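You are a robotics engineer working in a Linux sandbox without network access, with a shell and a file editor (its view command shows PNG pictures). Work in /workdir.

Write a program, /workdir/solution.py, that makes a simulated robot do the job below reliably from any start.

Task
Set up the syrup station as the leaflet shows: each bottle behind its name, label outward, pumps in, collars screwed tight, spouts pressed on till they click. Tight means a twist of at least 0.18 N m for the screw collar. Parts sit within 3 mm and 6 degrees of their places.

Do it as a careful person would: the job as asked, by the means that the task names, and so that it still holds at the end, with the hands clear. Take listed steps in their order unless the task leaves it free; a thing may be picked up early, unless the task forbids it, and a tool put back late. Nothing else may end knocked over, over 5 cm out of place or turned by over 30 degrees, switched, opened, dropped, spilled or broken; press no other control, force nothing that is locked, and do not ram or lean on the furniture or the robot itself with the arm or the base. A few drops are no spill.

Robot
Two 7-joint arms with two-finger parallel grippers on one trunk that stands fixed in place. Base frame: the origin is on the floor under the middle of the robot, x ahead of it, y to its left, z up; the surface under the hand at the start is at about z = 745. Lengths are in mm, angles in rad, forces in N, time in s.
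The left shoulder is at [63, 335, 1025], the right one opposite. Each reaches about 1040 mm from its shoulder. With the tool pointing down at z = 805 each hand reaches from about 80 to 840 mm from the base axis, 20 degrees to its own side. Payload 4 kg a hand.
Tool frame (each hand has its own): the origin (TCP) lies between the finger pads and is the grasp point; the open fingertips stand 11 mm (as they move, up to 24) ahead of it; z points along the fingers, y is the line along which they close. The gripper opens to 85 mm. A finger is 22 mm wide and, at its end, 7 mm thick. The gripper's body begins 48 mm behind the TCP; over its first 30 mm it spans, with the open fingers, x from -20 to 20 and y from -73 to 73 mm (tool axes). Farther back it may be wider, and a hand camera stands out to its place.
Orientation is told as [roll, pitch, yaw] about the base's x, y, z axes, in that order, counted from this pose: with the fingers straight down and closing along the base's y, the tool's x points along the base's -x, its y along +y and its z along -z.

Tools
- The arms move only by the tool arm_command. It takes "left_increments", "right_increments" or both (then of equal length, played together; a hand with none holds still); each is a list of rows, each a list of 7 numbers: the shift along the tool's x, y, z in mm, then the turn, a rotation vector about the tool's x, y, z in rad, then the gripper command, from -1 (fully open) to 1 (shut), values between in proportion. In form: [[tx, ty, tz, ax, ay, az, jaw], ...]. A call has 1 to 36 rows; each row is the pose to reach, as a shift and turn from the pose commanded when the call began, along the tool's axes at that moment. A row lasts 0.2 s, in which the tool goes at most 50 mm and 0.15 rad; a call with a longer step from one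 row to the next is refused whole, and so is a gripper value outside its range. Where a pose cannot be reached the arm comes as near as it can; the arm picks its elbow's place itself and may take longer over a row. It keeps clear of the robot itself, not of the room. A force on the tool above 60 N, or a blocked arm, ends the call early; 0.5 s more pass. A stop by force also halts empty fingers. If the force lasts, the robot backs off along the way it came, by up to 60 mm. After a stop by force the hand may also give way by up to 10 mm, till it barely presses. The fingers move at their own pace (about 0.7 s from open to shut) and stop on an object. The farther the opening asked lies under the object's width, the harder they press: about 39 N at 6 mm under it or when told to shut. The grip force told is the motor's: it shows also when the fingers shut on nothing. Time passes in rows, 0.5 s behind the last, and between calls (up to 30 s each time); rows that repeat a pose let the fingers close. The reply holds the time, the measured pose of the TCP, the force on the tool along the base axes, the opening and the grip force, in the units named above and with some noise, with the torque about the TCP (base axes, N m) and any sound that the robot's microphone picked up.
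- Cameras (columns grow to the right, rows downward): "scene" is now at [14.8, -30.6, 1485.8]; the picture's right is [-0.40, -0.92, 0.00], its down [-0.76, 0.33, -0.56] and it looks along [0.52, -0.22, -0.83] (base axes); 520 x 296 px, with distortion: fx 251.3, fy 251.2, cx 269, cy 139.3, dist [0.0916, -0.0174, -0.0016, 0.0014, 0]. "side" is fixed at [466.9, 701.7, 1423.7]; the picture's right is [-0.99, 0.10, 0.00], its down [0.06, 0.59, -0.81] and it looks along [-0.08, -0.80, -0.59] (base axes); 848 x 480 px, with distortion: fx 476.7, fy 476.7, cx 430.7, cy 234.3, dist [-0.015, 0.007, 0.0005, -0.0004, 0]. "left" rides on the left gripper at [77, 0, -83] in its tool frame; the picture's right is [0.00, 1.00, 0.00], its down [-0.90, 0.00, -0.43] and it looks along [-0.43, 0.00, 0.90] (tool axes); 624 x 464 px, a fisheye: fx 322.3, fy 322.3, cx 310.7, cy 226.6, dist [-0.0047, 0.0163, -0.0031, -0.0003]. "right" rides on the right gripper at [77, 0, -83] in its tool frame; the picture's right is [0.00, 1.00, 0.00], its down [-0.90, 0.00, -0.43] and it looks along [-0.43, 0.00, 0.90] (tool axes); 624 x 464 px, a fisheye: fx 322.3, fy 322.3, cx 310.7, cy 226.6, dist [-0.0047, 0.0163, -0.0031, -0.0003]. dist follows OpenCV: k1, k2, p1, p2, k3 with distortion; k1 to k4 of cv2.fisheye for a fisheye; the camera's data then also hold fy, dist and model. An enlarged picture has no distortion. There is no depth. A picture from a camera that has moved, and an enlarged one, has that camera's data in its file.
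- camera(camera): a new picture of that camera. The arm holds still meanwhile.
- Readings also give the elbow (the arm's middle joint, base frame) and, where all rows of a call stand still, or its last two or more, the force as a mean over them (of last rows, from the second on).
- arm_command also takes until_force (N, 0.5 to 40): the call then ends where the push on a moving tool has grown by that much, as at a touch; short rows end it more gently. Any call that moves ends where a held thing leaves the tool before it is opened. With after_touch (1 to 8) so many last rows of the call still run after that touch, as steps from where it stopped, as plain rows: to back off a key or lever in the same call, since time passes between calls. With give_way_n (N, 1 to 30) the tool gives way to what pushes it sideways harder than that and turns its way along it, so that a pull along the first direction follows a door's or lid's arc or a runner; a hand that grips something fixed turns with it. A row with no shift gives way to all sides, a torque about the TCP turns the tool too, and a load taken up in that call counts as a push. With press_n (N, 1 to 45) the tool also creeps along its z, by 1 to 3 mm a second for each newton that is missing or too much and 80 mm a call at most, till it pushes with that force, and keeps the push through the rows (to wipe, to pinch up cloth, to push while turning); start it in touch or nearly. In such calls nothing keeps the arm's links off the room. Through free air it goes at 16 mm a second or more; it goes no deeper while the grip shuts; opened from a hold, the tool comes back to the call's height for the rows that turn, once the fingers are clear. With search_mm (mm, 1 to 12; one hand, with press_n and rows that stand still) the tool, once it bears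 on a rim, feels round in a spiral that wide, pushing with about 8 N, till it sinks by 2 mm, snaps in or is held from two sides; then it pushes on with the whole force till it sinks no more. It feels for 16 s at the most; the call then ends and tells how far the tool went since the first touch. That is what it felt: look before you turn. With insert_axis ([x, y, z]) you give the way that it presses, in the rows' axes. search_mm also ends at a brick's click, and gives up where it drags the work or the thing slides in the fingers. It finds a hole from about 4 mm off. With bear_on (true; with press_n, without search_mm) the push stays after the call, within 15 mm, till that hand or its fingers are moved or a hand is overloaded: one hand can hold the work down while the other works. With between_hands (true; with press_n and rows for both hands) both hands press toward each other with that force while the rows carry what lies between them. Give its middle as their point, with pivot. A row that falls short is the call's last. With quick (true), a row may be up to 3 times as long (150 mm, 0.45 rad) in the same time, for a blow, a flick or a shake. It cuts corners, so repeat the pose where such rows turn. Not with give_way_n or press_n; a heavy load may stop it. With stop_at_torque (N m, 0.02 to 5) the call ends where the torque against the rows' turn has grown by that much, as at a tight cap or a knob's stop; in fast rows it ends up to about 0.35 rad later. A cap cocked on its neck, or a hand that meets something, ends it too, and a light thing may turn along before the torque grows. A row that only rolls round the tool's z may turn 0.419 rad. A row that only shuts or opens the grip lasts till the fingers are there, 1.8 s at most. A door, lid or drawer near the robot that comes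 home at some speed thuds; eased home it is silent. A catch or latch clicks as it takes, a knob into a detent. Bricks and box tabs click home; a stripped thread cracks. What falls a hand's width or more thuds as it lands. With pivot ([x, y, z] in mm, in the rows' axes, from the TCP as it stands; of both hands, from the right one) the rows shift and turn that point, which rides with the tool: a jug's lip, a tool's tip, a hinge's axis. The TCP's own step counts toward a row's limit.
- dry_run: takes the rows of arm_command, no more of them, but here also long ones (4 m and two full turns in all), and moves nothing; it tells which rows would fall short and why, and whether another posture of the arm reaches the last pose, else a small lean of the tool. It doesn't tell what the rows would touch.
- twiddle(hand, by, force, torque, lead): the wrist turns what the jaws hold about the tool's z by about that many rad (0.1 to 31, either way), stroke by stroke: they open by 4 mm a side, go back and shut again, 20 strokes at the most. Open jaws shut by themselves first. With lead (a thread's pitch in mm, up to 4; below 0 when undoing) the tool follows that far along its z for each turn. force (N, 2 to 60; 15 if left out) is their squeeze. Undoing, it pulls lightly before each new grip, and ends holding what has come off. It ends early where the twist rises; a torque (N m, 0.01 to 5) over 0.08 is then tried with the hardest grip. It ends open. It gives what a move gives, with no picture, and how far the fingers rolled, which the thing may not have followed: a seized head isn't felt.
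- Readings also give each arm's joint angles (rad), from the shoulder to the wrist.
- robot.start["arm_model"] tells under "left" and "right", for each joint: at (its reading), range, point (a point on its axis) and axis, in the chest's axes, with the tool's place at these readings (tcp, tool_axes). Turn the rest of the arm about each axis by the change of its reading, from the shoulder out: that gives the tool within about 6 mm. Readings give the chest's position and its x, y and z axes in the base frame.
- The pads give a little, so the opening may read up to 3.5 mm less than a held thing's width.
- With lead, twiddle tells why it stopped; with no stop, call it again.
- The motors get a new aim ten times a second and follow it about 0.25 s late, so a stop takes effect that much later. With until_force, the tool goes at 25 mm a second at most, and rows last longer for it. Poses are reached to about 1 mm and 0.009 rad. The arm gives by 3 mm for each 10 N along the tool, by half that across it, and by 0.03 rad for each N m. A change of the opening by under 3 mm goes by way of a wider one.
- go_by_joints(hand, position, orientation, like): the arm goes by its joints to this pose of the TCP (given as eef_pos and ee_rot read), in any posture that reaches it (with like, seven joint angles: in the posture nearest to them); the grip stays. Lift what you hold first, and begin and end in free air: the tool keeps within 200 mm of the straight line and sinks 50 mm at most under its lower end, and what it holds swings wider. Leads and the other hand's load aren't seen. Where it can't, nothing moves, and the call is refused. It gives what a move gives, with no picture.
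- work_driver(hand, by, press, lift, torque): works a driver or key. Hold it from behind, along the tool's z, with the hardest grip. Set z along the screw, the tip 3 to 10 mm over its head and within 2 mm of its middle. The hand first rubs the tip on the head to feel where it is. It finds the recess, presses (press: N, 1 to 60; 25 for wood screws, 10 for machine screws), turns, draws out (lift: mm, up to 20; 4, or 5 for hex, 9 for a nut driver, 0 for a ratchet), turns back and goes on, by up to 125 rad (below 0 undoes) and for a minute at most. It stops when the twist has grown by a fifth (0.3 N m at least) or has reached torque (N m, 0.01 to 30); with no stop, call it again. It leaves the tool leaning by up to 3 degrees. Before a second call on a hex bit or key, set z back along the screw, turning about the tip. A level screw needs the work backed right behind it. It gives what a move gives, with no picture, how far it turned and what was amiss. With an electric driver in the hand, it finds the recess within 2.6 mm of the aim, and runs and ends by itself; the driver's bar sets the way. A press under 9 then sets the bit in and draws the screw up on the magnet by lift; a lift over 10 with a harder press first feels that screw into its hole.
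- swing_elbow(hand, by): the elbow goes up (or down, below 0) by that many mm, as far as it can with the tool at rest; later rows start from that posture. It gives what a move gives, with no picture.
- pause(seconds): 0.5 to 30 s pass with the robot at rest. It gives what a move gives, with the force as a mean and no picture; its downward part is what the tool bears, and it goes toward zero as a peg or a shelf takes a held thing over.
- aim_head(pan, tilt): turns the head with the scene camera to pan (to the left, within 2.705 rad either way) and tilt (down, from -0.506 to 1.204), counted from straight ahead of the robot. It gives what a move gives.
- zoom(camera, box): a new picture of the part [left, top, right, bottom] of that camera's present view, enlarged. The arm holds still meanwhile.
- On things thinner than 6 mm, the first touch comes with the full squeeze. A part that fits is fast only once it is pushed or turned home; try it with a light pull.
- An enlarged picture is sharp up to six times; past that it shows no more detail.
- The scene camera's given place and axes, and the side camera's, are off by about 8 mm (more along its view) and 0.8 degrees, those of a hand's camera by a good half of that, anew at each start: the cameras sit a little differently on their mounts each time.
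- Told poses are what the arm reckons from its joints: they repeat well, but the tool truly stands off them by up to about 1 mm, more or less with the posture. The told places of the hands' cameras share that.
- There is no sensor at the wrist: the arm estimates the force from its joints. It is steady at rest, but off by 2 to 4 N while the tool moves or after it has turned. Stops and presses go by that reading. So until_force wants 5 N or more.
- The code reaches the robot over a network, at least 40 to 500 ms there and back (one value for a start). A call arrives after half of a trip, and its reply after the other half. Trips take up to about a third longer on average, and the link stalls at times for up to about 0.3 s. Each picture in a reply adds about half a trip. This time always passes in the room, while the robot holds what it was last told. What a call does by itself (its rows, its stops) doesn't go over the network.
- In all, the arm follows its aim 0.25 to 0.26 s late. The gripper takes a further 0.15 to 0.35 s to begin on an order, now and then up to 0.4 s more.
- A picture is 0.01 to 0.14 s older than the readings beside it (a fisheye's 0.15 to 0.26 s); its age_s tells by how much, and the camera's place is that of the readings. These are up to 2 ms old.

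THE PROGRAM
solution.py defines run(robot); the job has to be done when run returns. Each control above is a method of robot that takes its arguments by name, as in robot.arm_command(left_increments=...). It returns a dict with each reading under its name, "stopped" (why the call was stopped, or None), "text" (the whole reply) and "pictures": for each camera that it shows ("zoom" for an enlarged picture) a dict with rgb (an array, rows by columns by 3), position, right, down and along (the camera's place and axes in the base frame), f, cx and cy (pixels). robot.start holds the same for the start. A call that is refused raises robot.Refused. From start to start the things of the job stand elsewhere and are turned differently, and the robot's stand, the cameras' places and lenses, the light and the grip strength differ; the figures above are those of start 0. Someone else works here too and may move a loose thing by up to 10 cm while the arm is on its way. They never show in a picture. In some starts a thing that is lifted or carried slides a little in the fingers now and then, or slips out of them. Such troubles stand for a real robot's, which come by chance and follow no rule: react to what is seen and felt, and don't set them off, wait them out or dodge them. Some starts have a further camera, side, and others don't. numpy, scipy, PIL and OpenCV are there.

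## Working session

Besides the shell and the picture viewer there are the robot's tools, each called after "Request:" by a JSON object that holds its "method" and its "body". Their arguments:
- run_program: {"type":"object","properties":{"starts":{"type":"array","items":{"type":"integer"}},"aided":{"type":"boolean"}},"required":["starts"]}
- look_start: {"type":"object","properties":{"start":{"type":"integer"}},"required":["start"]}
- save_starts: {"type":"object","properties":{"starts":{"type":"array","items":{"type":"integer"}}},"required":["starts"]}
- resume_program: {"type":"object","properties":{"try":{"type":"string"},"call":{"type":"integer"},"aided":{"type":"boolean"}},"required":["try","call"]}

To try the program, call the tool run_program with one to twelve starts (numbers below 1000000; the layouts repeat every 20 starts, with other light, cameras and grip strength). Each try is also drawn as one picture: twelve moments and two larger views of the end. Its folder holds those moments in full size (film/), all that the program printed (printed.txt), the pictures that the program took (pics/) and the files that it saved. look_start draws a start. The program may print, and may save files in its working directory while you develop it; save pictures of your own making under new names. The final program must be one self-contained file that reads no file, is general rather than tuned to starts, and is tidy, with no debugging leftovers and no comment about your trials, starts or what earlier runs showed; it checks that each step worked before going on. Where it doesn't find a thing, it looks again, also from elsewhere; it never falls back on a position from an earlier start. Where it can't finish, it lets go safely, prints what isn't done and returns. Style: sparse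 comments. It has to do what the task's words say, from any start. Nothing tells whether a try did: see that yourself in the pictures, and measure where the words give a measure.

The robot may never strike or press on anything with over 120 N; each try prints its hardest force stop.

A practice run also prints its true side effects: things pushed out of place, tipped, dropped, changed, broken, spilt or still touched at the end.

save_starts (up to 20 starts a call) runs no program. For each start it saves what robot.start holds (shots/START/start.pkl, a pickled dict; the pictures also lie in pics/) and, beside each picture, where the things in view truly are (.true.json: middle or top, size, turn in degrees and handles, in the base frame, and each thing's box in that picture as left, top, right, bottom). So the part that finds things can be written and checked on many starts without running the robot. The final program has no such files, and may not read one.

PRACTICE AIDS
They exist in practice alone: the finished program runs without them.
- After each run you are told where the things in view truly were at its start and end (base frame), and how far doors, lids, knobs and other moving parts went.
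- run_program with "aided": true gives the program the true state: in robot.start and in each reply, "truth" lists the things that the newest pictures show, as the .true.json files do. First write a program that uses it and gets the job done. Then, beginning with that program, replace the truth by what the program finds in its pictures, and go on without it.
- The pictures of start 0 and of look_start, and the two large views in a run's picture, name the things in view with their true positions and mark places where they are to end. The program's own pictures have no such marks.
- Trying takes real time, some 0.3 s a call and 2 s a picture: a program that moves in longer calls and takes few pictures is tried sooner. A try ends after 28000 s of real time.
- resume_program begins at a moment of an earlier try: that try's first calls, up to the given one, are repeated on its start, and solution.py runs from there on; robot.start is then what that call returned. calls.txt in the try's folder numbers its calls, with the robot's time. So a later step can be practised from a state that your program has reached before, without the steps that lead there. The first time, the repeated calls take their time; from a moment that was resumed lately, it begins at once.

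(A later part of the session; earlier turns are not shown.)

```bash
cd /workdir && ls && cat mk && wc -l src/*.py && cat src/a_geo.py src/a_parts.py
```

```text
base.py
cl
core.py
dl.py
e1.py
fix.pkl
lay.py
mk
mont.py
pics
runs
shots
solution.py
src
start0
t1.py
t2.py
t3.py
t4.py
t5.py
t6.py
t7.py
t8.py
v
#!/bin/bash
# ./mk [dev [extra.py]]
cd /workdir
cat src/a_geo.py src/a_parts.py src/b_view.py src/c_find.py src/c_arm.py src/d_scene.py src/e_plan.py src/f_job.py > core.py
cp core.py solution.py
[ -n "$1" ] && cat src/dev.py $2 >> solution.py
python -c "import solution" && wc -l core.py
  182 src/a_geo.py
  107 src/a_parts.py
  218 src/b_view.py
  150 src/c_arm.py
  123 src/c_find.py
  110 src/d_scene.py
   87 src/dev.py
  117 src/e_plan.py
  423 src/f_job.py
 1517 total
"""Sets up the syrup station: bottles into the caddy, then pumps, collars and spouts."""
import copy
import heapq
import itertools
from collections import Counter
from dataclasses import dataclass
from functools import cached_property, lru_cache, partial

import cv2
import numpy as np
from scipy import ndimage
from scipy.optimize import least_squares
from scipy.spatial import ConvexHull
from scipy.spatial.transform import Rotation

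cv2.setNumThreads(1)
PI = np.pi
UP = np.array([0.0, 0.0, 1.0])
DOWNWARD = np.diag([-1.0, 1.0, -1.0])
TABLE_GUESS = 745.0


class Setback(Exception):
    """A step did not work."""


# Poses are 4 x 4 matrices, in mm.

def norm(v):
    return np.linalg.norm(v, axis=-1)


def unit(v):
    return v / np.maximum(norm(v), 1e-9)[..., None]


def wrap(angle):
    return (angle + PI) % (2 * PI) - PI


def heading(v):
    return np.arctan2(v[1], v[0])


def pose_of(position, rotation):
    pose = np.eye(4)
    pose[:3, :3], pose[:3, 3] = rotation, position
    return pose


def shift(x=0.0, y=0.0, z=0.0):
    return pose_of([x, y, z], np.eye(3))


def turn(x=0.0, y=0.0, z=0.0):
    return pose_of(0, cv2.Rodrigues(np.array([x, y, z], float))[0])


def inverse(pose):
    return pose_of(-pose[:3, :3].T @ pose[:3, 3], pose[:3, :3].T)


def apply(pose, points):
    return np.asarray(points, float) @ pose[:3, :3].T + pose[:3, 3]


def nudge(step):
    return shift(*step[:3]) @ turn(*step[3:])


def step_of(pose):
    return np.r_[pose[:3, 3], Rotation.from_matrix(pose[:3, :3]).as_rotvec()]


def tilt_of(pose):
    return np.arccos(np.clip(pose[2, 2], -1, 1))


def apart(a, b):
    return norm(a[:3, 3] - b[:3, 3])


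def tool_pose(position, yaw, lean=(0.0, 0.0)):
    return shift(*position) @ turn(*lean) @ turn(z=yaw) @ pose_of(0, DOWNWARD)


def yaw_and_lean(tool):
    back = -tool[:3, 2]
    lean = unit(np.cross(UP, back))[:2] * np.arccos(np.clip(back[2], -1, 1))
    return heading(-(turn(*-lean) @ tool)[:3, 0]), lean


def grid(step, *halves):
    axes = [np.arange(-(half // step), half // step + 1) * step for half in halves]
    return np.stack(np.meshgrid(*axes, indexing="ij"), -1).reshape(-1, len(halves))


class Solid:
    """A convex body. One that is flat is only a marking, seen from the side that it faces."""

    def __init__(self, corners, faces=None, clear=False):
        self.corners = np.array(corners, float)
        self.faces, self.clear = faces, clear
        self.middle = self.corners.mean(0)
        self.radius = norm(self.corners - self.middle).max()
        if faces is None:
            self.planes = np.unique(ConvexHull(self.corners).equations.round(4), axis=0)

    def distance(self, points):
        return (points @ self.planes[:, :3].T + self.planes[:, 3]).max(-1)

    def hides(self, eye, points, margin):
        at_eye = self.planes[:, :3] @ eye + self.planes[:, 3] - margin
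        rate = (points - eye) @ self.planes[:, :3].T
        t = -at_eye / np.where(abs(rate) < 1e-9, 1e-9, rate)
        entering = rate < -1e-9
        first = np.where(entering, t, 0).max(1, initial=0)
        return first < np.where(entering, 1, t).min(1, initial=1)


def skin_of(solids, spacing):
    points = [solid.corners for solid in solids]
    for solid in solids:
        if solid.faces is None:
            for a, b, c in solid.corners[ConvexHull(solid.corners).simplices]:
                n = int(2 * max(norm(b - a), norm(c - a), norm(c - b)) / spacing) + 1
                i, j = np.triu_indices(n + 1)
                points.append(a + np.outer(i / n, b - a) + np.outer(1 - j / n, c - a))
    points = np.vstack(points)
    return points[np.unique(np.round(points / spacing), axis=0, return_index=True)[1]]


def box(x, y, z):
    return Solid(list(itertools.product(x, y, z)))


def ring(radius, z, count=32):
    a = np.arange(count) * 2 * PI / count
    return np.c_[radius * np.cos(a), radius * np.sin(a), np.full(count, z)]


def lathe(*profile, count=32, clear=False):
    return Solid(np.vstack([ring(r, z, count) for r, z in profile]), clear=clear)


def square(half, z, corner=0.0):
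    a = (np.arange(4)[:, None] + np.linspace(0, 1, 4)).ravel() * PI / 2
    side = np.repeat([[1, 1], [-1, 1], [-1, -1], [1, -1]], 4, axis=0)
    return np.c_[side * (half - corner) + corner * np.c_[np.cos(a), np.sin(a)], np.full(16, z)]


def rod(a, b, radius):
    a, b = np.array(a, float), np.array(b, float)
    rim = Rotation.align_vectors([b - a], [UP])[0].apply(ring(radius, 0, 16))
    return Solid(np.vstack([a + rim, b + rim]))


def finger_reach(gap):
    return np.sqrt(57.15 ** 2 - (gap / 2 - 5.5) ** 2) - 33.0


def hand_solids(gap):
    h, tip = gap / 2, finger_reach(gap)
    knuckle = 64 + 0.11 * gap
    sections = [(11, [(h, tip), (h + 7.5, tip), (h, tip - 38), (h + 7.5, tip - 38)]),
                (8, [(h + 7, tip - 8), (h + 13, tip - 18), (h + 15, tip - 40), (h + 7, tip - 40)]),
                (14, [(h + 2, tip - 38), (h + 27, tip - 38), (h + 31, tip - 48), (knuckle, -60),
                      (knuckle, -80), (20, -80)]),
                (20, [(h + 1, tip - 40), (h + 14, tip - 40), (22, -70), (6, -66)])]
    solids = [Solid([(x, side * y, z) for x in (-half, half) for y, z in outline])
              for half, outline in sections for side in (-1, 1)]
    return solids + [box((-21, 21), (-36, 36), (-80, -48)), box((-58, -20), (-18, 18), (-105, -55)),
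                     lathe((40, -72), (47, -130), (47, -260), count=12),
                     box((30, 82), (-60, 60), (-172, -128))]


@lru_cache
def hand_skin(gap, spacing):
    camera, wrist = box((62, 104), (-18, 18), (-118, -76)), lathe((60, -260), (60, -365), count=12)
    solids = hand_solids(gap)
    return np.vstack([skin_of(solids[:4], spacing / 2), skin_of(solids[4:] + [camera], spacing),
                      skin_of([wrist], 3 * spacing)])


def ramp(value, zero, one):
    return np.clip((value - zero) / (one - zero), 0, 1)


# Colour tests take the three channels of View.colour.

def is_teal(light, red, blue):
    return ramp(red, -0.1, -0.2) * ramp(blue - red, 0.08, 0.16)


def is_plain(light, red, blue):
    return ramp(abs(red), 0.24, 0.1) * ramp(abs(blue), 0.18, 0.08)


def is_white(light, red, blue):
    return is_plain(light, red, blue) * ramp(light, 0.4, 0.85)


def is_black(light, red, blue):
    return is_plain(light, red, blue) * ramp(light, 1.0, 0.7)


def is_gold(light, red, blue):
    return ramp(red - 2 * blue, 0.3, 0.65) * ramp(blue, -0.15, -0.3)


def is_green(light, red, blue):
    return ramp(red, 0.0, -0.15) * ramp(blue, -0.08, -0.18)


def is_brown(light, red, blue):
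    return ramp(red, 0.0, 0.15) * ramp(blue, -0.03, -0.09) * ramp(blue, -0.4, -0.28)


def is_red(light, red, blue):
    return ramp(red, 0.08, 0.28) * ramp(blue, -0.09, -0.04)


@dataclass(eq=False)
class Kind:
    """A part's origin lies on its axis where it bears on its seat; x points to its label or nozzle."""
    name: str
    tint: object
    solids: list
    count: int
    mark: float  # the height at which its colour shows best
    symmetry: int  # the turns that give the same outline; 0 if it is round
    width: float  # where it is gripped
    grip_floor: float  # how far down the fingertips come
    grip_depths: tuple
    grip_ways: tuple  # degrees
    seat: float  # its place above the caddy's foot
    plunge: float  # how far above that it is lined up

    @cached_property
    def skin(self):
        return skin_of(self.solids, 5)

    @property
    def top(self):
        return [solid for solid in self.solids if solid.middle[2] > 0]


CADDY = [box((-40, 40), (-120, 120), (0, 36))]
POCKETS = (-80, 0, 80)
CADDY_TOP = [Solid([(x, y, 36) for x in (-40, 40) for y in (-120, 120)], UP)] + [
    Solid(square(27, 36) + [0, y, 0], UP) for y in POCKETS]
BOARD_THICKNESS, RACK_HEIGHT, RACK_SPAN = 12, 126, 110

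GLASS = [Solid(np.vstack([square(22.5, 0, 8), square(24, 1.6, 8), square(24, 97, 8), square(14, 110, 6)]), clear=True),
         lathe((13.4, 110), (13.4, 130), clear=True),
         Solid(square(22, 90, 7.3), UP), Solid(ring(13.4, 130), UP), Solid(ring(11.4, 130), UP)]
MINT, CARAMEL, RASPBERRY = BOTTLES = [
    Kind(f"{name} bottle", tint, GLASS, count=1, mark=80, symmetry=4, width=48, grip_floor=69, grip_depths=(14,),
         grip_ways=(0, 90, 180, 270), seat=8, plunge=44)
    for name, tint in (("mint", is_green), ("caramel", is_brown), ("raspberry", is_red))]
PUMP = Kind("pump", is_white,
            [lathe((13.1, 0), (13.1, 1.8)), lathe((7.5, 1.8), (7.5, 18.6), (4, 21.6)),
             lathe((4, 21), (4, 41), (3, 42)), Solid(ring(3, 42), UP),
             lathe((9.3, 0), (9.3, -34), (3, -40), count=16), lathe((3, -40), (3, -118), count=12)],
            count=3, mark=4, symmetry=0, width=15, grip_floor=3.8, grip_depths=(8, 4),
            grip_ways=tuple(range(0, 360, 15)), seat=138, plunge=134)
COLLAR = Kind("collar", is_gold,
              [lathe((17.9, 0), (17.9, 18)), Solid(ring(8.4, 18), UP), Solid(ring(17.9, 18), UP),
               Solid(ring(14.5, 0), -UP)],
              count=3, mark=16, symmetry=0, width=36, grip_floor=2, grip_depths=(8,),
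              grip_ways=tuple(range(0, 360, 15)), seat=131.5, plunge=82)
SPOUT = Kind("spout", is_black,
             [lathe((14, 14), (14, 20), (12, 22)), lathe((8.5, 0), (8.5, 14)), Solid(ring(12, 22), UP),
              rod((10, 0, 18.4), (35.5, 0, 18.2), 3.5), rod((35.5, 0, 18.2), (42, 0, 12), 3.4)],
             count=3, mark=17, symmetry=1, width=28, grip_floor=9, grip_depths=(8, 5),
             grip_ways=(0, 180, 20, -20, 160, 200, 40, -40, 140, 220), seat=170, plunge=38)
KINDS = BOTTLES + [PUMP, COLLAR, SPOUT]


@dataclass(eq=False)
class Thing:
    kind: Kind
    pose: np.ndarray
    pocket: object = None  # set once it is fitted
    label_known: bool = False

    @property
    def mark(self):
        return apply(self.pose, [0, 0, self.kind.mark])
```

```bash
cd /workdir && cat src/b_view.py src/c_find.py
```

```text
class View:
    def __init__(self, picture, fix=np.eye(4), blockers=(), white=np.ones(3)):
        axes = np.array([picture["right"], picture["down"], picture["along"]], float).T
        self.told = pose_of(picture["position"], Rotation.from_matrix(axes).as_matrix())
        self.pose = self.told @ fix
        self.focal = np.array([picture["f"], picture.get("fy", picture["f"])], float)
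        self.centre = np.array([picture["cx"], picture["cy"]], float)
        self.model, self.dist = picture.get("model"), picture.get("dist")
        self.rgb = np.asarray(picture["rgb"], np.float32)
        self.size = np.array(self.rgb.shape[1::-1])
        self.blockers, self.white = list(blockers), white
        self.maps = {}

    @property
    def eye(self):
        return self.pose[:3, 3]

    def behind(self, bodies):
        view = copy.copy(self)
        view.blockers = self.blockers + bodies
        return view

    def project(self, points):
        p = (np.asarray(points, float) - self.eye) @ self.pose[:3, :3]
        xy = p[..., :2] / np.maximum(p[..., 2:], 1.0)
        if self.model == "fisheye":
            r = np.maximum(norm(xy), 1e-9)[..., None]
            t = np.arctan(r)
            xy = xy / r * t * np.polyval([*self.dist[::-1], 1], t * t)
        elif self.dist is not None:
            k1, k2, p1, p2, k3 = self.dist
            r2 = np.minimum((xy ** 2).sum(-1, keepdims=True), 2.5)
            skew = np.array([p2, p1])
            xy = xy * (np.polyval([k3, k2, k1, 1], r2) + 2 * (xy @ skew)[..., None]) + r2 * skew
        return xy * self.focal + self.centre

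    def box_around(self, points):
        pixels = self.project(points)
        middle = np.clip((pixels.min(0) + pixels.max(0)) / 2, 20, self.size - 20)
        half = np.maximum(np.ptp(pixels, axis=0) / 2, 40)
        return np.r_[np.maximum(middle - half, 0), np.minimum(middle + half, self.size)].astype(int).tolist()

    def scale(self, point):
        """Pixels to the mm at a point."""
        return norm(self.project(point + self.pose[:3, 0]) - self.project(point))

    def sees(self, points, margin=1.5):
        pixels = self.project(points)
        seen = (pixels > 3).all(1) & (pixels < self.size - 4).all(1)
        seen &= unit(points - self.eye) @ self.pose[:3, 2] > 0.5
        for pose, solids in self.blockers:
            seen &= ~hidden(solids, apply(inverse(pose), self.eye), apply(inverse(pose), points), margin)
        return seen

    @property
    def colour(self):
        """Brightness, red less green, and blue less green."""
        if "colour" not in self.maps:
            rgb = cv2.GaussianBlur(self.rgb / np.float32(self.white), (0, 0), 1.0)
            rgb *= 85 / (np.median(rgb[::4, ::4].mean(2)) + 1)
            light = rgb.mean(2)
            hue = (rgb[..., [0, 2]] - rgb[..., [1]]) / (light[..., None] + 10)
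            self.maps["colour"] = np.dstack([light / 120, hue])
        return self.maps["colour"]

    def tint(self, test):
        if test not in self.maps:
            self.maps[test] = np.float32(test(*np.moveaxis(self.colour, 2, 0)))
        return self.maps[test]

    def grain(self, blur):
        """The way that edges run, as a double angle."""
        if blur not in self.maps:
            smooth = cv2.GaussianBlur(self.colour, (0, 0), 0.6 * blur)
            dy, dx = (d * blur for d in np.gradient(smooth, axis=(0, 1)))
            xx, yy, xy = (dx * dx).sum(2), (dy * dy).sum(2), (dx * dy).sum(2)
            field = np.dstack([xx - yy, 2 * xy]) / (xx + yy + 0.03 ** 2)[..., None]
            self.maps[blur] = cv2.GaussianBlur(field, (0, 0), 0.5 * blur)
        return self.maps[blur]

    def edges(self, pixels, normals, reach):
        """For each pixel, how far along its normal the likeliest edge lies, and its strength."""
        along = np.arange(-np.ceil(reach) - 1, np.ceil(reach) + 1.1, 0.5)
        profile = sample(self.colour, pixels[:, None] + along[:, None] * normals[:, None])
        strength = norm(profile[:, 2:] - profile[:, :-2])
        before, here, after = strength[:, :-2], strength[:, 1:-1], strength[:, 2:]
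        peaks = np.sqrt(here) * (here >= before) * (here >= after)
        best = np.arange(len(pixels)), (peaks * np.exp(-0.5 * (along[2:-2] / reach) ** 2)).argmax(1)
        bend = np.minimum(before[best] - 2 * here[best] + after[best], -1e-6)
        between = np.clip((before[best] - after[best]) / (4 * bend), -0.25, 0.25)
        return along[2:-2][best[1]] + between, peaks[best] ** 2


def sample(image, pixels):
    return cv2.remap(image, np.float32(pixels), None, cv2.INTER_LINEAR, borderMode=cv2.BORDER_REPLICATE)


def hidden(solids, eye, points, margin):
    result = np.zeros(len(points), bool)
    rays = unit(points - eye)
    for solid in solids:
        near = norm(np.cross(rays, solid.middle - eye)) < solid.radius + margin
        if solid.faces is None and near.any():
            result[near] |= solid.hides(eye, points[near], margin)
    return result


def outline(solids, pose, view, spacing=1.5):
    """The points of a thing at which a view shows edges, with their normals in the picture."""
    eye = apply(inverse(pose), view.eye)
    points, normals = [np.zeros((0, 3))], [np.zeros((0, 2))]
    for solid in solids:
        if solid.faces is not None and unit(eye - solid.middle) @ solid.faces < 0.1:
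            continue
        pixels = view.project(apply(pose, solid.corners))
        hull = cv2.convexHull(np.float32(pixels), returnPoints=False)[:, 0]
        a, b = hull, np.roll(hull, -1)
        sides = solid.corners[b] - solid.corners[a]
        lengths = norm(np.cross(sides, unit(eye - solid.middle)))
        ends = np.cumsum(lengths)
        at = np.arange(spacing / 2, ends[-1], spacing)
        k = np.searchsorted(ends, at)
        points.append(solid.corners[b[k]] - sides[k] * ((ends[k] - at) / lengths[k])[:, None])
        normals.append(unit(pixels[b[k]] - pixels[a[k]])[:, ::-1] * [1, -1])
    points, normals = np.vstack(points), np.vstack(normals)
    seen = view.sees(apply(pose, points)) & ~hidden([s for s in solids if not s.clear], eye, points, -0.15)
    return points[seen], normals[seen]


def matches(solids, pose, view, reach):
    points, normals = outline(solids, pose, view)
    if len(points) < 8:
        return None
    pixels, scale = view.project(apply(pose, points)), view.scale(apply(pose, points.mean(0)))
    offset, strength = view.edges(pixels, normals, max(2.0, reach * scale))
    return points, pixels + offset[:, None] * normals, normals / scale, ramp(strength, 0.01, 0.04)


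def misses(match, pose, view):
    points, found, normals, weight = match
    return ((view.project(apply(pose, points)) - found) * normals).sum(1) * weight


def refine(solids, pose, views, slack, reaches=(2.5, 1.5, 0.8, 0.6)):
    """Fits a pose to the edges. The rows of slack are the steps (base axes) that it may take."""
    def moved(x):
        step = x @ slack
        return pose_of(pose[:3, 3] + step[:3], turn(*step[3:])[:3, :3] @ pose[:3, :3])

    x = np.zeros(len(slack))
    for reach in reaches:
        found = [(match, view) for view in views if (match := matches(solids, moved(x), view, reach))]
        x = least_squares(lambda x: np.concatenate([0.5 * x] + [misses(m, moved(x), v) for m, v in found]),
                          x, loss="cauchy", f_scale=reach / 3, max_nfev=8).x
    return moved(x)


def support(solids, pose, views):
    """The share of a thing's visible outline on which the pictures have an edge."""
    hits, count = 0.0, 10
    for view in views:
        points, normals = outline(solids, pose, view)
        if len(points):
            near = max(1.0, 0.4 * view.scale(apply(pose, points.mean(0))))
            offset, strength = view.edges(view.project(apply(pose, points)), normals, 3 * near)
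            hits += (ramp(abs(offset), 1.4 * near, 0.7 * near) * ramp(strength, 0.01, 0.025)).sum()
            count += len(points)
    return hits / count


def search(solids, tint, poses, offsets, views, grain=1.2):
    """Tries each pose at all the offsets; gives (score, pose) for each, the best first."""
    results = []
    for pose in poses:
        total, count = np.zeros(len(offsets)), 10
        for view in views:
            points, normals = outline(solids, pose, view, 2.5 * grain)
            if len(points) < 5:
                continue
            world = apply(pose, points)
            blur = max(1, round(grain * view.scale(world.mean(0))))
            pixels = view.project(world)
            slopes = np.array([view.project(world + axis) - pixels for axis in np.eye(3)])
            pixels = np.float32(pixels + np.tensordot(offsets, slopes, 1))
            nx, ny = normals.T
            total += np.tensordot(sample(view.grain(blur), pixels), np.c_[nx * nx - ny * ny, 2 * nx * ny])
            for side in (-1, 1):
                total -= side * sample(view.tint(tint), pixels + np.float32(side * 1.5 * blur * normals)).sum(1)
            count += len(points)
        results.append((total.max() / count, shift(*offsets[total.argmax()]) @ pose))
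    return sorted(results, key=lambda result: -result[0])


def spot_caddy(view, caddy):
    """The caddy's pose as one view alone has it, or None."""
    turned = [caddy @ shift(z=z) @ turn(z=angle) for angle in np.linspace(-0.09, 0.09, 7) for z in (-9, 0, 9)]
    fits = [refine(CADDY_TOP[:1], pose, [view], np.diag([9, 9, 9, 0.01, 0.01, 0.05]), (4, 2.5, 1.2, 0.8))
            for _, pose in search(CADDY_TOP, is_plain, turned, grid(3, 39, 39, 0), [view], 2.5)[:5]]
    best = max(fits, key=lambda pose: support(CADDY_TOP, pose, [view]))
    return best if support(CADDY_TOP[:1], best, [view]) > 0.65 else None


def calibrate(sightings, caddy, mount, height_slack):
    """Fits a camera's true place on its mount and the caddy's pose to several views at once."""
    def unpack(x):
        fix = nudge(x[:6] * [5, 5, 7, 0.008, 0.008, 0.008])
        for (_, view), sag in zip(sightings, x[10:].reshape(-1, 6) * [0.5, 0.5, 0.5, 0.0015, 0.0015, 0.003]):
            view.pose = view.told @ inverse(mount) @ nudge(sag) @ mount @ fix
        return caddy @ shift(*x[6:9] * [30, 30, height_slack]) @ turn(z=0.1 * x[9]), fix

    def errors(x):
        pose = unpack(x)[0]
        return np.concatenate([0.1 * x] + [0.3 * misses(match, pose, view) for match, view in sightings])

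    x = least_squares(errors, np.zeros(10 + 6 * len(sightings))).x
    return unpack(least_squares(errors, x, loss="soft_l1", f_scale=0.15).x)


ON_LEVEL = np.diag([5, 5, 0, 0, 0, 0.2])[[0, 1, 5]]
ANYHOW = np.diag([4, 4, 4, 0.1, 0.1, 0.1])


def yaw_steps(kind, step):
    period = 2 * PI / kind.symmetry if kind.symmetry else step
    return np.linspace(0, period, round(period / step), endpoint=False)


def rectangle_of(mask, points):
    """The largest patch of a mask over a level grid, as a pose (x across it, to the robot) and a size."""
    labels, count = ndimage.label(ndimage.binary_opening(ndimage.binary_fill_holes(mask), iterations=3))
    if count == 0:
        return None, np.zeros(2)
    patch = points[labels == np.bincount(labels[labels > 0]).argmax()]
    boxes = []
    for yaw in np.radians(np.arange(90, 270, 0.5)):
        along = apply(turn(z=-yaw), patch)[:, :2]
        ends = []
        for values in along.T:
            counts, edges = np.histogram(values, np.arange(values.min() - 9, values.max() + 9))
            counts = ndimage.gaussian_filter1d(counts * 1.0, 2)
            ends.append(edges[:-1][counts > 0.5 * counts.max()][[0, -1]] + 0.5)
        middle, size = np.mean(ends, axis=1), np.ptp(ends, axis=1)
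        fit = 2 * (abs(along - middle) < size / 2).all(1).sum() * 9 - size.prod()
        boxes.append((fit * (size[0] < size[1]), turn(z=yaw) @ shift(*middle, patch[0, 2]), size))
    return max(boxes, key=lambda found: found[0])[1:]


def find_station(view):
    """The board's pose and size and the caddy's rough pose, from far off; or None."""
    points = (grid(3, 450, 750, 0) + [500, 0, TABLE_GUESS + BOARD_THICKNESS]).reshape(301, 501, 3)
    seen = view.sees(points.reshape(-1, 3)).reshape(points.shape[:2])
    colours = sample(view.rgb, view.project(points))[seen]
    grey = np.median(colours / (colours.mean(1, keepdims=True) + 1), axis=0)
    view.white = grey / grey.mean()
    board, size = rectangle_of(seen & (sample(view.tint(is_teal), view.project(points)) > 0.5), points)
    if size[0] < 150:
        return None
    inside = (abs(apply(inverse(board), points)[..., :2]) < size / 2 - 35).all(-1)
    metal = sample(view.tint(is_plain), view.project(points + 36 * UP)) > 0.5
    caddy, extent = rectangle_of(inside & metal, points)
    return (board, size, caddy) if np.allclose(extent, (80, 240), atol=25) else None


def read_plates(view, caddy):
    """The bottle for each pocket, by the colour of the name in front of it; or None."""
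    hues = []
    for y in POCKETS:
        points = apply(caddy, grid(2, 0, 24, 6) + [40, y, 18])
        hues.append(sample(view.colour, view.project(points)[None])[0, :, 1:].sum(1).mean())
    if np.diff(np.sort(hues)).min() < 0.12:
        return None
    return [BOTTLES[rank] for rank in np.argsort(np.argsort(hues))]


def colour_share(kind, pose, views):
    """How much of its colour a thing shows where it is thought to be; None if that is out of sight."""
    points = apply(pose, ring(0.33 * kind.width, kind.mark, 12))
    shares = [sample(view.tint(kind.tint), view.project(points)[None]).mean()
              for view in views if view.sees(points).all()]
    return np.mean(shares) if shares else None


def print_on_faces(pose, view):
    """For each face of a bottle, how much print it shows; nan for one that is out of sight."""
    amounts = np.full(4, np.nan)
    for k in range(4):
        face = pose @ turn(z=k * PI / 2) @ shift(24, 0, 57)
        points = apply(face, grid(0.75, 0, 12, 15))
        if unit(view.eye - face[:3, 3]) @ face[:3, 0] > 0.2 and view.sees(points[::7]).mean() > 0.95:
            light = sample(view.colour, view.project(points).reshape(33, 41, 2))[..., 0]
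            rows = light.mean(0)
            amounts[k] = (rows - ndimage.gaussian_filter1d(rows, 6, mode="nearest")).std() / rows.mean()
    return amounts


def spots(kind, views, points, step):
    """The places of a grid at which the views show a patch of a kind's colour and size."""
    flat, width = points.reshape(-1, 3), max(kind.width, 24) / step
    total, count = 0, 0
    for view in views:
        seen = view.sees(flat).reshape(points.shape[:3])
        tint = sample(view.tint(kind.tint), view.project(points).reshape(len(points), -1, 2)).reshape(seen.shape) * seen
        near, far = (ndimage.gaussian_filter(tint, (k * width, k * width, 0)) for k in (0.25, 0.8))
        total, count = total + np.sqrt(np.maximum(near - far, 0)) * seen, count + seen
    score = total / np.maximum(count, 1) * (count >= min(2, points.shape[2]))
    peaks = (score == ndimage.maximum_filter(score, int(width))) & (score > 0.33)
    return points[peaks][np.argsort(-score[peaks])]


def best_fit(kind, solids, found, views, slack):
    fits = [refine(solids, pose, views, slack) for _, pose in found]
    return max(((support(solids, pose, views), pose) for pose in fits), key=lambda fit: fit[0])


def fit_upright(kind, place, views):
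    poses = [shift(*place) @ turn(z=yaw) for yaw in yaw_steps(kind, 0.13)]
    found = search(kind.top, kind.tint, poses, grid(1.5, 15, 15, 0), views)
    return best_fit(kind, kind.top, found[:2], views, ON_LEVEL)


def fit_near(kind, pose, views, reach=12):
    """Finds a thing again close to where it was."""
    poses = [pose_of(pose[:3, 3], (turn(z=yaw) @ pose)[:3, :3]) for yaw in (0, -0.08, 0.08)]
    found = search(kind.solids, kind.tint, poses, grid(1, reach, reach, 0), views, 0.8)
    return best_fit(kind, kind.solids, found[:1], views, ON_LEVEL)


def fit_held(kind, tool, hold, view):
    """Finds a load's pose in the fingers, between which it can slide and swing."""
    x, y, z = axes = tool[:3, :3].T
    pinch, still = shift(z=finger_reach(kind.width) - 8), np.zeros(3)
    poses = [tool @ pinch @ turn(y=angle) @ inverse(pinch) @ hold for angle in np.linspace(-0.3, 0.3, 21)]
    found = search(kind.solids, kind.tint, poses, grid(1, 10, 0, 16) @ axes, [view], 0.7)
    slack = np.array([[*2 * x, *still], [*0.5 * y, *still], [*2 * z, *still], [*still, *0.05 * y],
                      [*still, *0.05 * (kind.symmetry == 1) * (tool @ hold)[:3, 2]]])
    kept = best_fit(kind, kind.solids, [(0, tool @ hold)], [view], slack)
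    slid = best_fit(kind, kind.solids, found[:3], [view], slack)
    score, pose = slid if slid[0] > kept[0] + 0.04 else kept
    return score, inverse(tool) @ pose
```

```bash
cd /workdir && cat src/c_arm.py src/d_scene.py src/e_plan.py
```

```text
UPPER_ARM, FOREARM, HAND = 420.8, 314.3, 309.5


def rows_through(poses, stride):
    steps = [step_of(inverse(a) @ b) for a, b in zip(poses, poses[1:])]
    lengths = np.array([max(norm(s[:3]) / stride, norm(s[3:]) / 0.14, 1e-6) for s in steps])
    ends = np.cumsum(lengths)
    count = int(np.ceil(ends[-1]))
    shares = np.ones(count) if count < 2 else np.r_[0.5, np.ones(count - 1), 0.5]
    rows = []
    for at in np.cumsum(shares) / shares.sum() * ends[-1]:
        k = min(np.searchsorted(ends, at), len(steps) - 1)
        rows.append(poses[k] @ nudge(steps[k] * (1 - (ends[k] - at) / lengths[k])))
    return rows


class Arm:
    def __init__(self, link, side):
        self.link, self.side = link, side
        self.outward = 1 if side == "left" else -1
        start = link.reply
        chest = pose_of(start["chest position"], np.array(start["chest axes"]).T)
        self.shoulder = apply(chest, link.robot.start["arm_model"][side]["point"][1])
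        self.aim = self.pose
        self.opening = 85.0
        self.lens = View(link.call("camera", camera=side)["pictures"][side])
        self.mount = inverse(self.pose) @ self.lens.told
        self.fix, self.caddy, self.other = np.eye(4), None, None

    def reading(self, name):
        return np.array(self.link.reply[f"{self.side}_{name}"], float)

    @property
    def pose(self):
        rotation = Rotation.from_euler("xyz", self.reading("ee_rot")).as_matrix()
        return pose_of(self.reading("eef_pos"), rotation @ DOWNWARD)

    @property
    def gap(self):
        return float(self.reading("finger_gap"))

    @property
    def rest(self):
        further = 0 if self.caddy is None else max(0, self.outward * self.caddy[1, 3] - 10)
        return np.array([300, self.outward * (390 + further), TABLE_GUESS + 320])

    def posture(self, tool):
        """With the elbow up: the span to the wrist, its bend, and its roll (0 to 2 pi)."""
        reach = tool[:3, 3] - HAND * tool[:3, 2] - self.shoulder
        span, along = norm(reach), unit(reach)
        a = min(UPPER_ARM, (span ** 2 + UPPER_ARM ** 2 - FOREARM ** 2) / (2 * span))
        elbow = a * along + np.sqrt(UPPER_ARM ** 2 - a * a) * unit(UP - along[2] * along)
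        forearm = unit(reach - elbow)
        back = -forearm @ tool[:3, :3]
        under = np.cross(np.cross(UP, along), forearm)
        bend = np.copysign(np.arccos(np.clip(-back[2], -1, 1)), under @ tool[:3, 2])
        return span, bend, heading(back) % (2 * PI)

    def strain(self, tool):
        span, bend, roll = self.posture(tool)
        room = norm((apply(tool, [0 * UP, -HAND * UP]) - self.other.rest)[:, :2]).min()
        if not (255 < span < 722 and 0.15 < bend < 1.95 and 0.1 < roll < 2 * PI - 0.1 and room > 230):
            return np.inf
        return (max(0, span - 690) / 30 + max(0, 285 - span) / 30 + max(0, 0.4 - bend) * 3
                + max(0, 0.6 - roll) * 2 + max(0, roll - 4.4))

    def yaws(self, start, goal):
        """The tool's yaw at both ends, counted so that the wrist does not cross its stop."""
        first, last = self.posture(start)[2], self.posture(goal)[2]
        if start is self.aim:
            felt = PI - self.outward * self.reading("joint angles")[6]
            first = felt + wrap(first - felt)
        a, b = yaw_and_lean(start)[0], yaw_and_lean(goal)[0]
        swept = wrap(heading(goal[:3, 3] - self.shoulder) - heading(start[:3, 3] - self.shoulder))
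        rough = a + last - first + swept
        return a, rough + wrap(b - rough)

    def play(self, poses, openings=None, **options):
        """Runs the poses as rows and tells why they were cut short, if they were."""
        openings = openings or [self.opening] * len(poses)
        for i in range(0, len(poses), 36):
            rows = [[*step_of(inverse(self.aim) @ pose).tolist(), float(1 - opening / 42.5)]
                    for pose, opening in zip(poses[i:i + 36], openings[i:i + 36])]
            reply = self.link.call("arm_command", **{f"{self.side}_increments": rows}, **options)
            last = i + len(rows) - 1
            self.opening = openings[last]
            if reply["stopped"] or "out of reach" in reply["text"]:
                self.aim = self.pose
                return reply["stopped"] or "out of reach"
            self.aim = poses[last]
        return None

    def move(self, *legs, stride=45.0):
        """Each leg is a pose or a list of poses; the hand slows down between legs."""
        rows = [self.aim]
        for leg in legs:
            rows += rows_through([rows[-1], *np.reshape(leg, (-1, 4, 4))], stride)
        if trouble := self.play(rows[1:] + rows[-1:]):
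            raise Setback(f"the {self.side} arm was stopped: {trouble}")
        self.aim = self.aim @ nudge(0.2 * step_of(inverse(self.aim) @ self.pose))

    def feel(self, goal, force, stride=5.0):
        """Moves slowly towards the goal; tells whether something stopped it."""
        return self.play(rows_through([self.aim, goal], stride), until_force=force) is not None

    def reaches(self, poses):
        rows = [[*step_of(inverse(self.aim) @ pose).tolist(), 0.0] for pose in poses]
        return "fall short" not in self.link.call("dry_run", **{f"{self.side}_increments": rows})["text"]

    def grip(self, opening):
        if abs(opening - self.opening) > 0.5:
            self.play([self.aim], [opening])

    def raise_elbow(self):
        wrist = self.aim[:3, 3] - HAND * self.aim[:3, 2] - self.shoulder
        aside = unit(np.cross(UP, wrist)) @ (self.reading("elbow") - self.shoulder)
        if abs(aside) > 170:
            self.link.call("swing_elbow", hand=self.side, by=150)
            self.aim = self.pose

    def look(self, points=None):
        """A picture from the hand: all of its view, or enlarged around the points."""
        if points is None:
            picture = self.link.call("camera", camera=self.side)["pictures"][self.side]
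        else:
            self.lens.pose = self.pose @ self.mount @ self.fix
            reply = self.link.call("zoom", camera=self.side, box=self.lens.box_around(points))
            picture = reply["pictures"]["zoom"]
        return View(picture, self.fix, [(self.pose, hand_solids(self.gap + 4))], self.lens.white)

    def viewpoint(self, target, distance, yaw, lean=(0.0, 0.0)):
        tool = tool_pose(target, yaw, lean)
        sight = np.array([-np.sin(0.2), 0, np.cos(0.2)])
        return tool @ shift(*(-distance * sight - self.mount[:3, 3]))


class Link:
    """Passes calls to the robot and keeps the newest readings and all that was heard."""

    def __init__(self, robot):
        self.robot, self.reply, self.heard = robot, robot.start, []

    def call(self, name, **arguments):
        reply = getattr(self.robot, name)(**arguments)
        if "left_eef_pos" in reply:
            self.reply = reply
        self.heard += [line for line in reply["text"].splitlines() if line.startswith("heard")]
        return reply


class Obstacles:
    FAR = 20.0

    def __init__(self, bodies):
        solids = [(pose, solid) for pose, solids in bodies for solid in solids if solid.faces is None]
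        self.solids = [(inverse(pose), solid) for pose, solid in solids]
        corners = [apply(pose, solid.corners) for pose, solid in solids]
        self.low = np.reshape([c.min(0) for c in corners], (-1, 3)) - self.FAR
        self.high = np.reshape([c.max(0) for c in corners], (-1, 3)) + self.FAR

    def gaps(self, points):
        """How near the points come to each solid."""
        gaps = np.full(len(self.solids), self.FAR)
        columns = np.ascontiguousarray(points.T)
        for i in np.flatnonzero(((self.low < columns.max(1)) & (self.high > columns.min(1))).all(1)):
            near = ((columns > self.low[i, :, None]) & (columns < self.high[i, :, None])).all(0)
            if near.any():
                back, solid = self.solids[i]
                gaps[i] = min(self.FAR, solid.distance(apply(back, points[near])).min())
        return gaps


class Scene:
    """What is known of the workplace."""

    def __init__(self, board, size, caddy):
        self.board, self.half, self.caddy = board, size / 2, caddy
        self.things, self.rack_holes = [], []

    @property
    def level(self):
        return self.caddy[2, 3]

    def rebase(self, caddy):
        change = caddy @ inverse(self.caddy)
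        self.board, self.caddy = change @ self.board, caddy
        for thing in self.things:
            thing.pose = change @ thing.pose

    def loose(self, kind):
        return [thing for thing in self.things if thing.kind is kind and thing.pocket is None]

    def fitted(self, kinds, pocket):
        return next((thing for thing in self.things if thing.kind in kinds and thing.pocket == pocket), None)

    def missing(self, kind):
        return kind.count - sum(thing.kind is kind for thing in self.things)

    def seat(self, kind, pocket):
        return self.caddy @ shift(0, POCKETS[pocket], kind.seat)

    def rack(self):
        if not self.rack_holes:
            return []
        x, y = np.array(self.rack_holes).T
        doubt = max(0, RACK_SPAN - np.ptp(y))
        across, ends = np.median(x) + [-21, 21], (y.min() - 32 - doubt, y.max() + 32 + doubt)
        return [box(across, ends, (RACK_HEIGHT - 10, RACK_HEIGHT)),
                box(across, (ends[0], y.min() - 20), (0, RACK_HEIGHT)),
                box(across, (y.max() + 20, ends[1]), (0, RACK_HEIGHT))]

    def bodies(self, but=None):
        return [(self.caddy, CADDY + self.rack())] + [
            (thing.pose, thing.kind.solids) for thing in self.things if thing is not but]

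    def obstacles(self, but=None):
        """The bodies, the board, the table, and the room behind and beside the board."""
        x, y = self.half
        behind = Solid([(-x - back, side, z) for side in (-900, 900)
                        for back, z in ((10, -12), (130, 265), (500, 265), (500, -12))])
        room = [box((-x, x), (-y, y), (-60, 0)), box((-900, x + 60), (-900, 900), (-90, -BOARD_THICKNESS)), behind]
        room += [box((-900, 900), (side * (y + 280), side * 1200), (-100, 900)) for side in (-1, 1)]
        return Obstacles(self.bodies(but) + [(self.board, room)])

    def screened(self, views, but=None):
        return [view.behind(self.bodies(but)) for view in views]

    def update(self, views, kinds, needed=0.5):
        """Forgets loose things that are gone and finds missing ones that stand upright."""
        for thing in list(self.things):
            share = colour_share(thing.kind, thing.pose, self.screened(views, thing))
            if thing.pocket is None and share is not None and share < 0.15 and tilt_of(thing.pose) < 0.2:
                self.things.remove(thing)
        for kind in kinds:
            for height in [RACK_HEIGHT] if kind is PUMP else [0]:
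                if self.missing(kind):
                    self.find_upright(kind, height, views, needed)

    def find_upright(self, kind, height, views, needed):
        reach = self.half + (90 if height < 0 else 9)
        points = apply(self.board, grid(3, *reach, 0) + (height + kind.mark) * UP)
        screened, fits = self.screened(views), []
        places = spots(kind, screened, points.reshape(2 * int(reach[0] // 3) + 1, -1, 1, 3), 3)
        on_board = (abs(apply(inverse(self.board), places)[:, :2]) < self.half + 6).all(1)
        for place in places[on_board == (height >= 0)][:kind.count + 3]:
            near = [view for view in screened if view.scale(place) > 0.65]
            score, pose = fit_upright(kind, place - kind.mark * UP, near)
            if score > needed and (colour_share(kind, pose, near) or 0) > 0.5:
                fits.append((score, pose))
        for _, pose in sorted(fits, key=lambda fit: -fit[0]):
            if self.add(kind, pose) and kind is PUMP:
                self.rack_holes.append(apply(inverse(self.caddy), pose[:3, 3])[:2])

    def add(self, kind, pose):
        new = self.missing(kind) > 0 and all(apart(pose, t.pose) > 15 for t in self.things if t.kind is kind)
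        if new:
            self.things.append(Thing(kind, pose))
        return new


HOVER = 80
SPARE = 12
HEIGHTS = (18, 36, 54, 100, 156, 210, 260)


def slant(tool):
    return PI - tilt_of(tool)


def route(arm, start, goal, cloud, obstacles, level, loaded):
    """The legs of a clear way, or None. A load is kept low and level, an empty hand high."""
    first, last = arm.yaws(start, goal)
    leans = [complex(*yaw_and_lean(pose)[1]) for pose in (start, goal)]

    def pose_at(corner):
        share = corner[3]
        lean = (1 - share) * leans[0] + share * leans[1] * np.exp(1j * loaded * (first - last))
        lean *= np.exp(1j * loaded * share * (last - first))
        return tool_pose(corner[:3], first + share * (last - first), (lean.real, lean.imag))

    def poses_between(a, b):
        turning = abs(b[3] - a[3]) * (abs(last - first) + abs(leans[1] - leans[0]))
        count = int(max(norm(np.subtract(b, a)) / 14, turning / 0.12)) + 2
        return (pose_at(corner) for corner in np.linspace(a, b, count))

    @lru_cache(None)
    def gaps_at(corner):
        pose = pose_at(corner)
        return obstacles.gaps(apply(pose, cloud)) if corner in ends or arm.strain(pose) < 2.5 else None

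    @lru_cache(None)
    def clear(a, b, least):
        needed = np.minimum(np.minimum(gaps_at(a), gaps_at(b)) - 1.5, 12)
        if a[:2] == b[:2] and a[3] == b[3]:
            needed[needed < -2] = -np.inf  # it is drawn out of a hole
        else:
            needed = np.maximum(needed, least)
        return all(arm.strain(pose) <= worst and (obstacles.gaps(apply(pose, cloud)) >= needed).all()
                   for pose in poses_between(a, b))

    def lifted(pose, height):
        return pose[2, 3] + max(0, level + height - apply(pose, cloud)[:, 2].min())

    ends = (*start[:3, 3], 0), (*goal[:3, 3], 1)
    worst = max(2.5, arm.strain(start))
    out, back = ([(*pose[:2, 3], lifted(pose, height), share) for height in HEIGHTS]
                 for share, pose in enumerate((start, goal)))
    weights = [1 + height / 70 if loaded else 1 if height > 200 else 12 - height / 30 for height in HEIGHTS]
    ways = [(weight * norm(np.subtract(a, b)[:2]) + a[2] + b[2], (a, b)) for weight, a, b in zip(weights, out, back)]
    for via in grid(45, 225, 360) + (start + goal)[:2, 3] / 2:
        lengths = norm(via - start[:2, 3]), norm(via - goal[:2, 3])
        ways += [(u * lengths[0] + w * lengths[1] + 2 * max(a[2], b[2]) + 120, (a, (*via, *a[2:]), (*via, *b[2:]), b))
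                 for u, a in zip(weights, out) for w, b in zip(weights, back)]
    ways.sort()
    for least in (11, 2):
        for _, middle in ways:
            if all(gaps_at(corner) is not None and (gaps_at(corner) >= least).all() for corner in middle):
                legs = [(a, b) for a, b in zip((ends[0], *middle), (*middle, ends[1])) if a != b]
                if all(clear(a, b, least) for a, b in legs):
                    return [list(poses_between(a, b)) for a, b in legs]
    return None


@lru_cache
def holds(kind):
    """The ways to hold a part, as its poses in the tool's frame, each with a cost."""
    found = []
    for way, pitch, depth in itertools.product(kind.grip_ways, np.radians(range(-170, 181, 10)), kind.grip_depths):
        height = kind.grip_floor + depth * abs(np.cos(pitch)) + 11 * abs(np.sin(pitch))
        tool = shift(z=height) @ turn(z=np.radians(way)) @ turn(y=pitch) @ pose_of(0, DOWNWARD)
        cost = 0.15 * (kind.grip_depths[0] - depth) + (kind.symmetry == 1) * 0.5 * abs(np.sin(np.radians(way)))
        found.append((cost, inverse(tool @ shift(z=depth - finger_reach(kind.width)))))
    return found


def effort(arm, tool, width, lift, obstacles):
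    """How awkward it is to grip or let go at a pose; infinite if it cannot be done."""
    strain = max(arm.strain(pose) for pose in (tool, shift(z=lift) @ tool, tool @ shift(z=-HOVER)))
    if strain > 2:
        return np.inf
    gaps = obstacles.FAR
    stages = [(tool @ shift(z=-back), width + SPARE) for back in (0, 12, 30, 55, HOVER)]
    for pose, gap in stages + [(shift(z=z) @ tool, width) for z in (0, lift)]:
        gaps = np.minimum(gaps, obstacles.gaps(apply(pose, hand_skin(gap, 8))))
        if gaps.min() < 1:
            return np.inf
    return strain + 0.1 * np.maximum(8 - np.sort(gaps), 0) @ np.r_[0.5, np.ones(len(gaps) - 1)]


def grasps(arms, thing, goal, obstacles, dislike):
    """Yields (arm, hold, goal) for taking a thing to a goal, the easiest first."""
    kind, order, queue, known = thing.kind, itertools.count(), [], {}
    draw = kind.plunge if kind is PUMP and tilt_of(thing.pose) < 0.3 else 20
    goals = [goal @ turn(z=spin) for spin in ([0] if kind.symmetry else np.radians(range(0, 360, 15)))]
    for cost, hold in holds(kind):
        pick, place = thing.pose @ inverse(hold), goal @ inverse(hold)
        if slant(pick) < 1.3 and slant(place) < 1.8:
            cost += sum(angle + 2 * angle ** 2 for angle in (slant(pick), slant(place)))
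            queue += [(cost + dislike(arm, pick), next(order), "pick", arm, hold, goal) for arm in arms]
    heapq.heapify(queue)
    while queue and queue[0][0] < np.inf:
        cost, _, stage, arm, hold, goal = heapq.heappop(queue)
        pick, place = thing.pose @ inverse(hold), goal @ inverse(hold)
        if stage == "pick":
            cost += effort(arm, pick, kind.width, draw, obstacles)
            for goal in goals if cost < np.inf else []:
                turning = norm((goal - thing.pose)[:3, 0])
                heapq.heappush(queue, (cost + 0.05 * turning, next(order), "place", arm, hold, goal))
        elif stage == "place":
            key = arm, *place.round(2).ravel()
            if key not in known:
                known[key] = effort(arm, place, kind.width, kind.plunge, obstacles)
            heapq.heappush(queue, (cost + known[key], next(order), "ready", arm, hold, goal))
        else:
            yield arm, hold, goal
```

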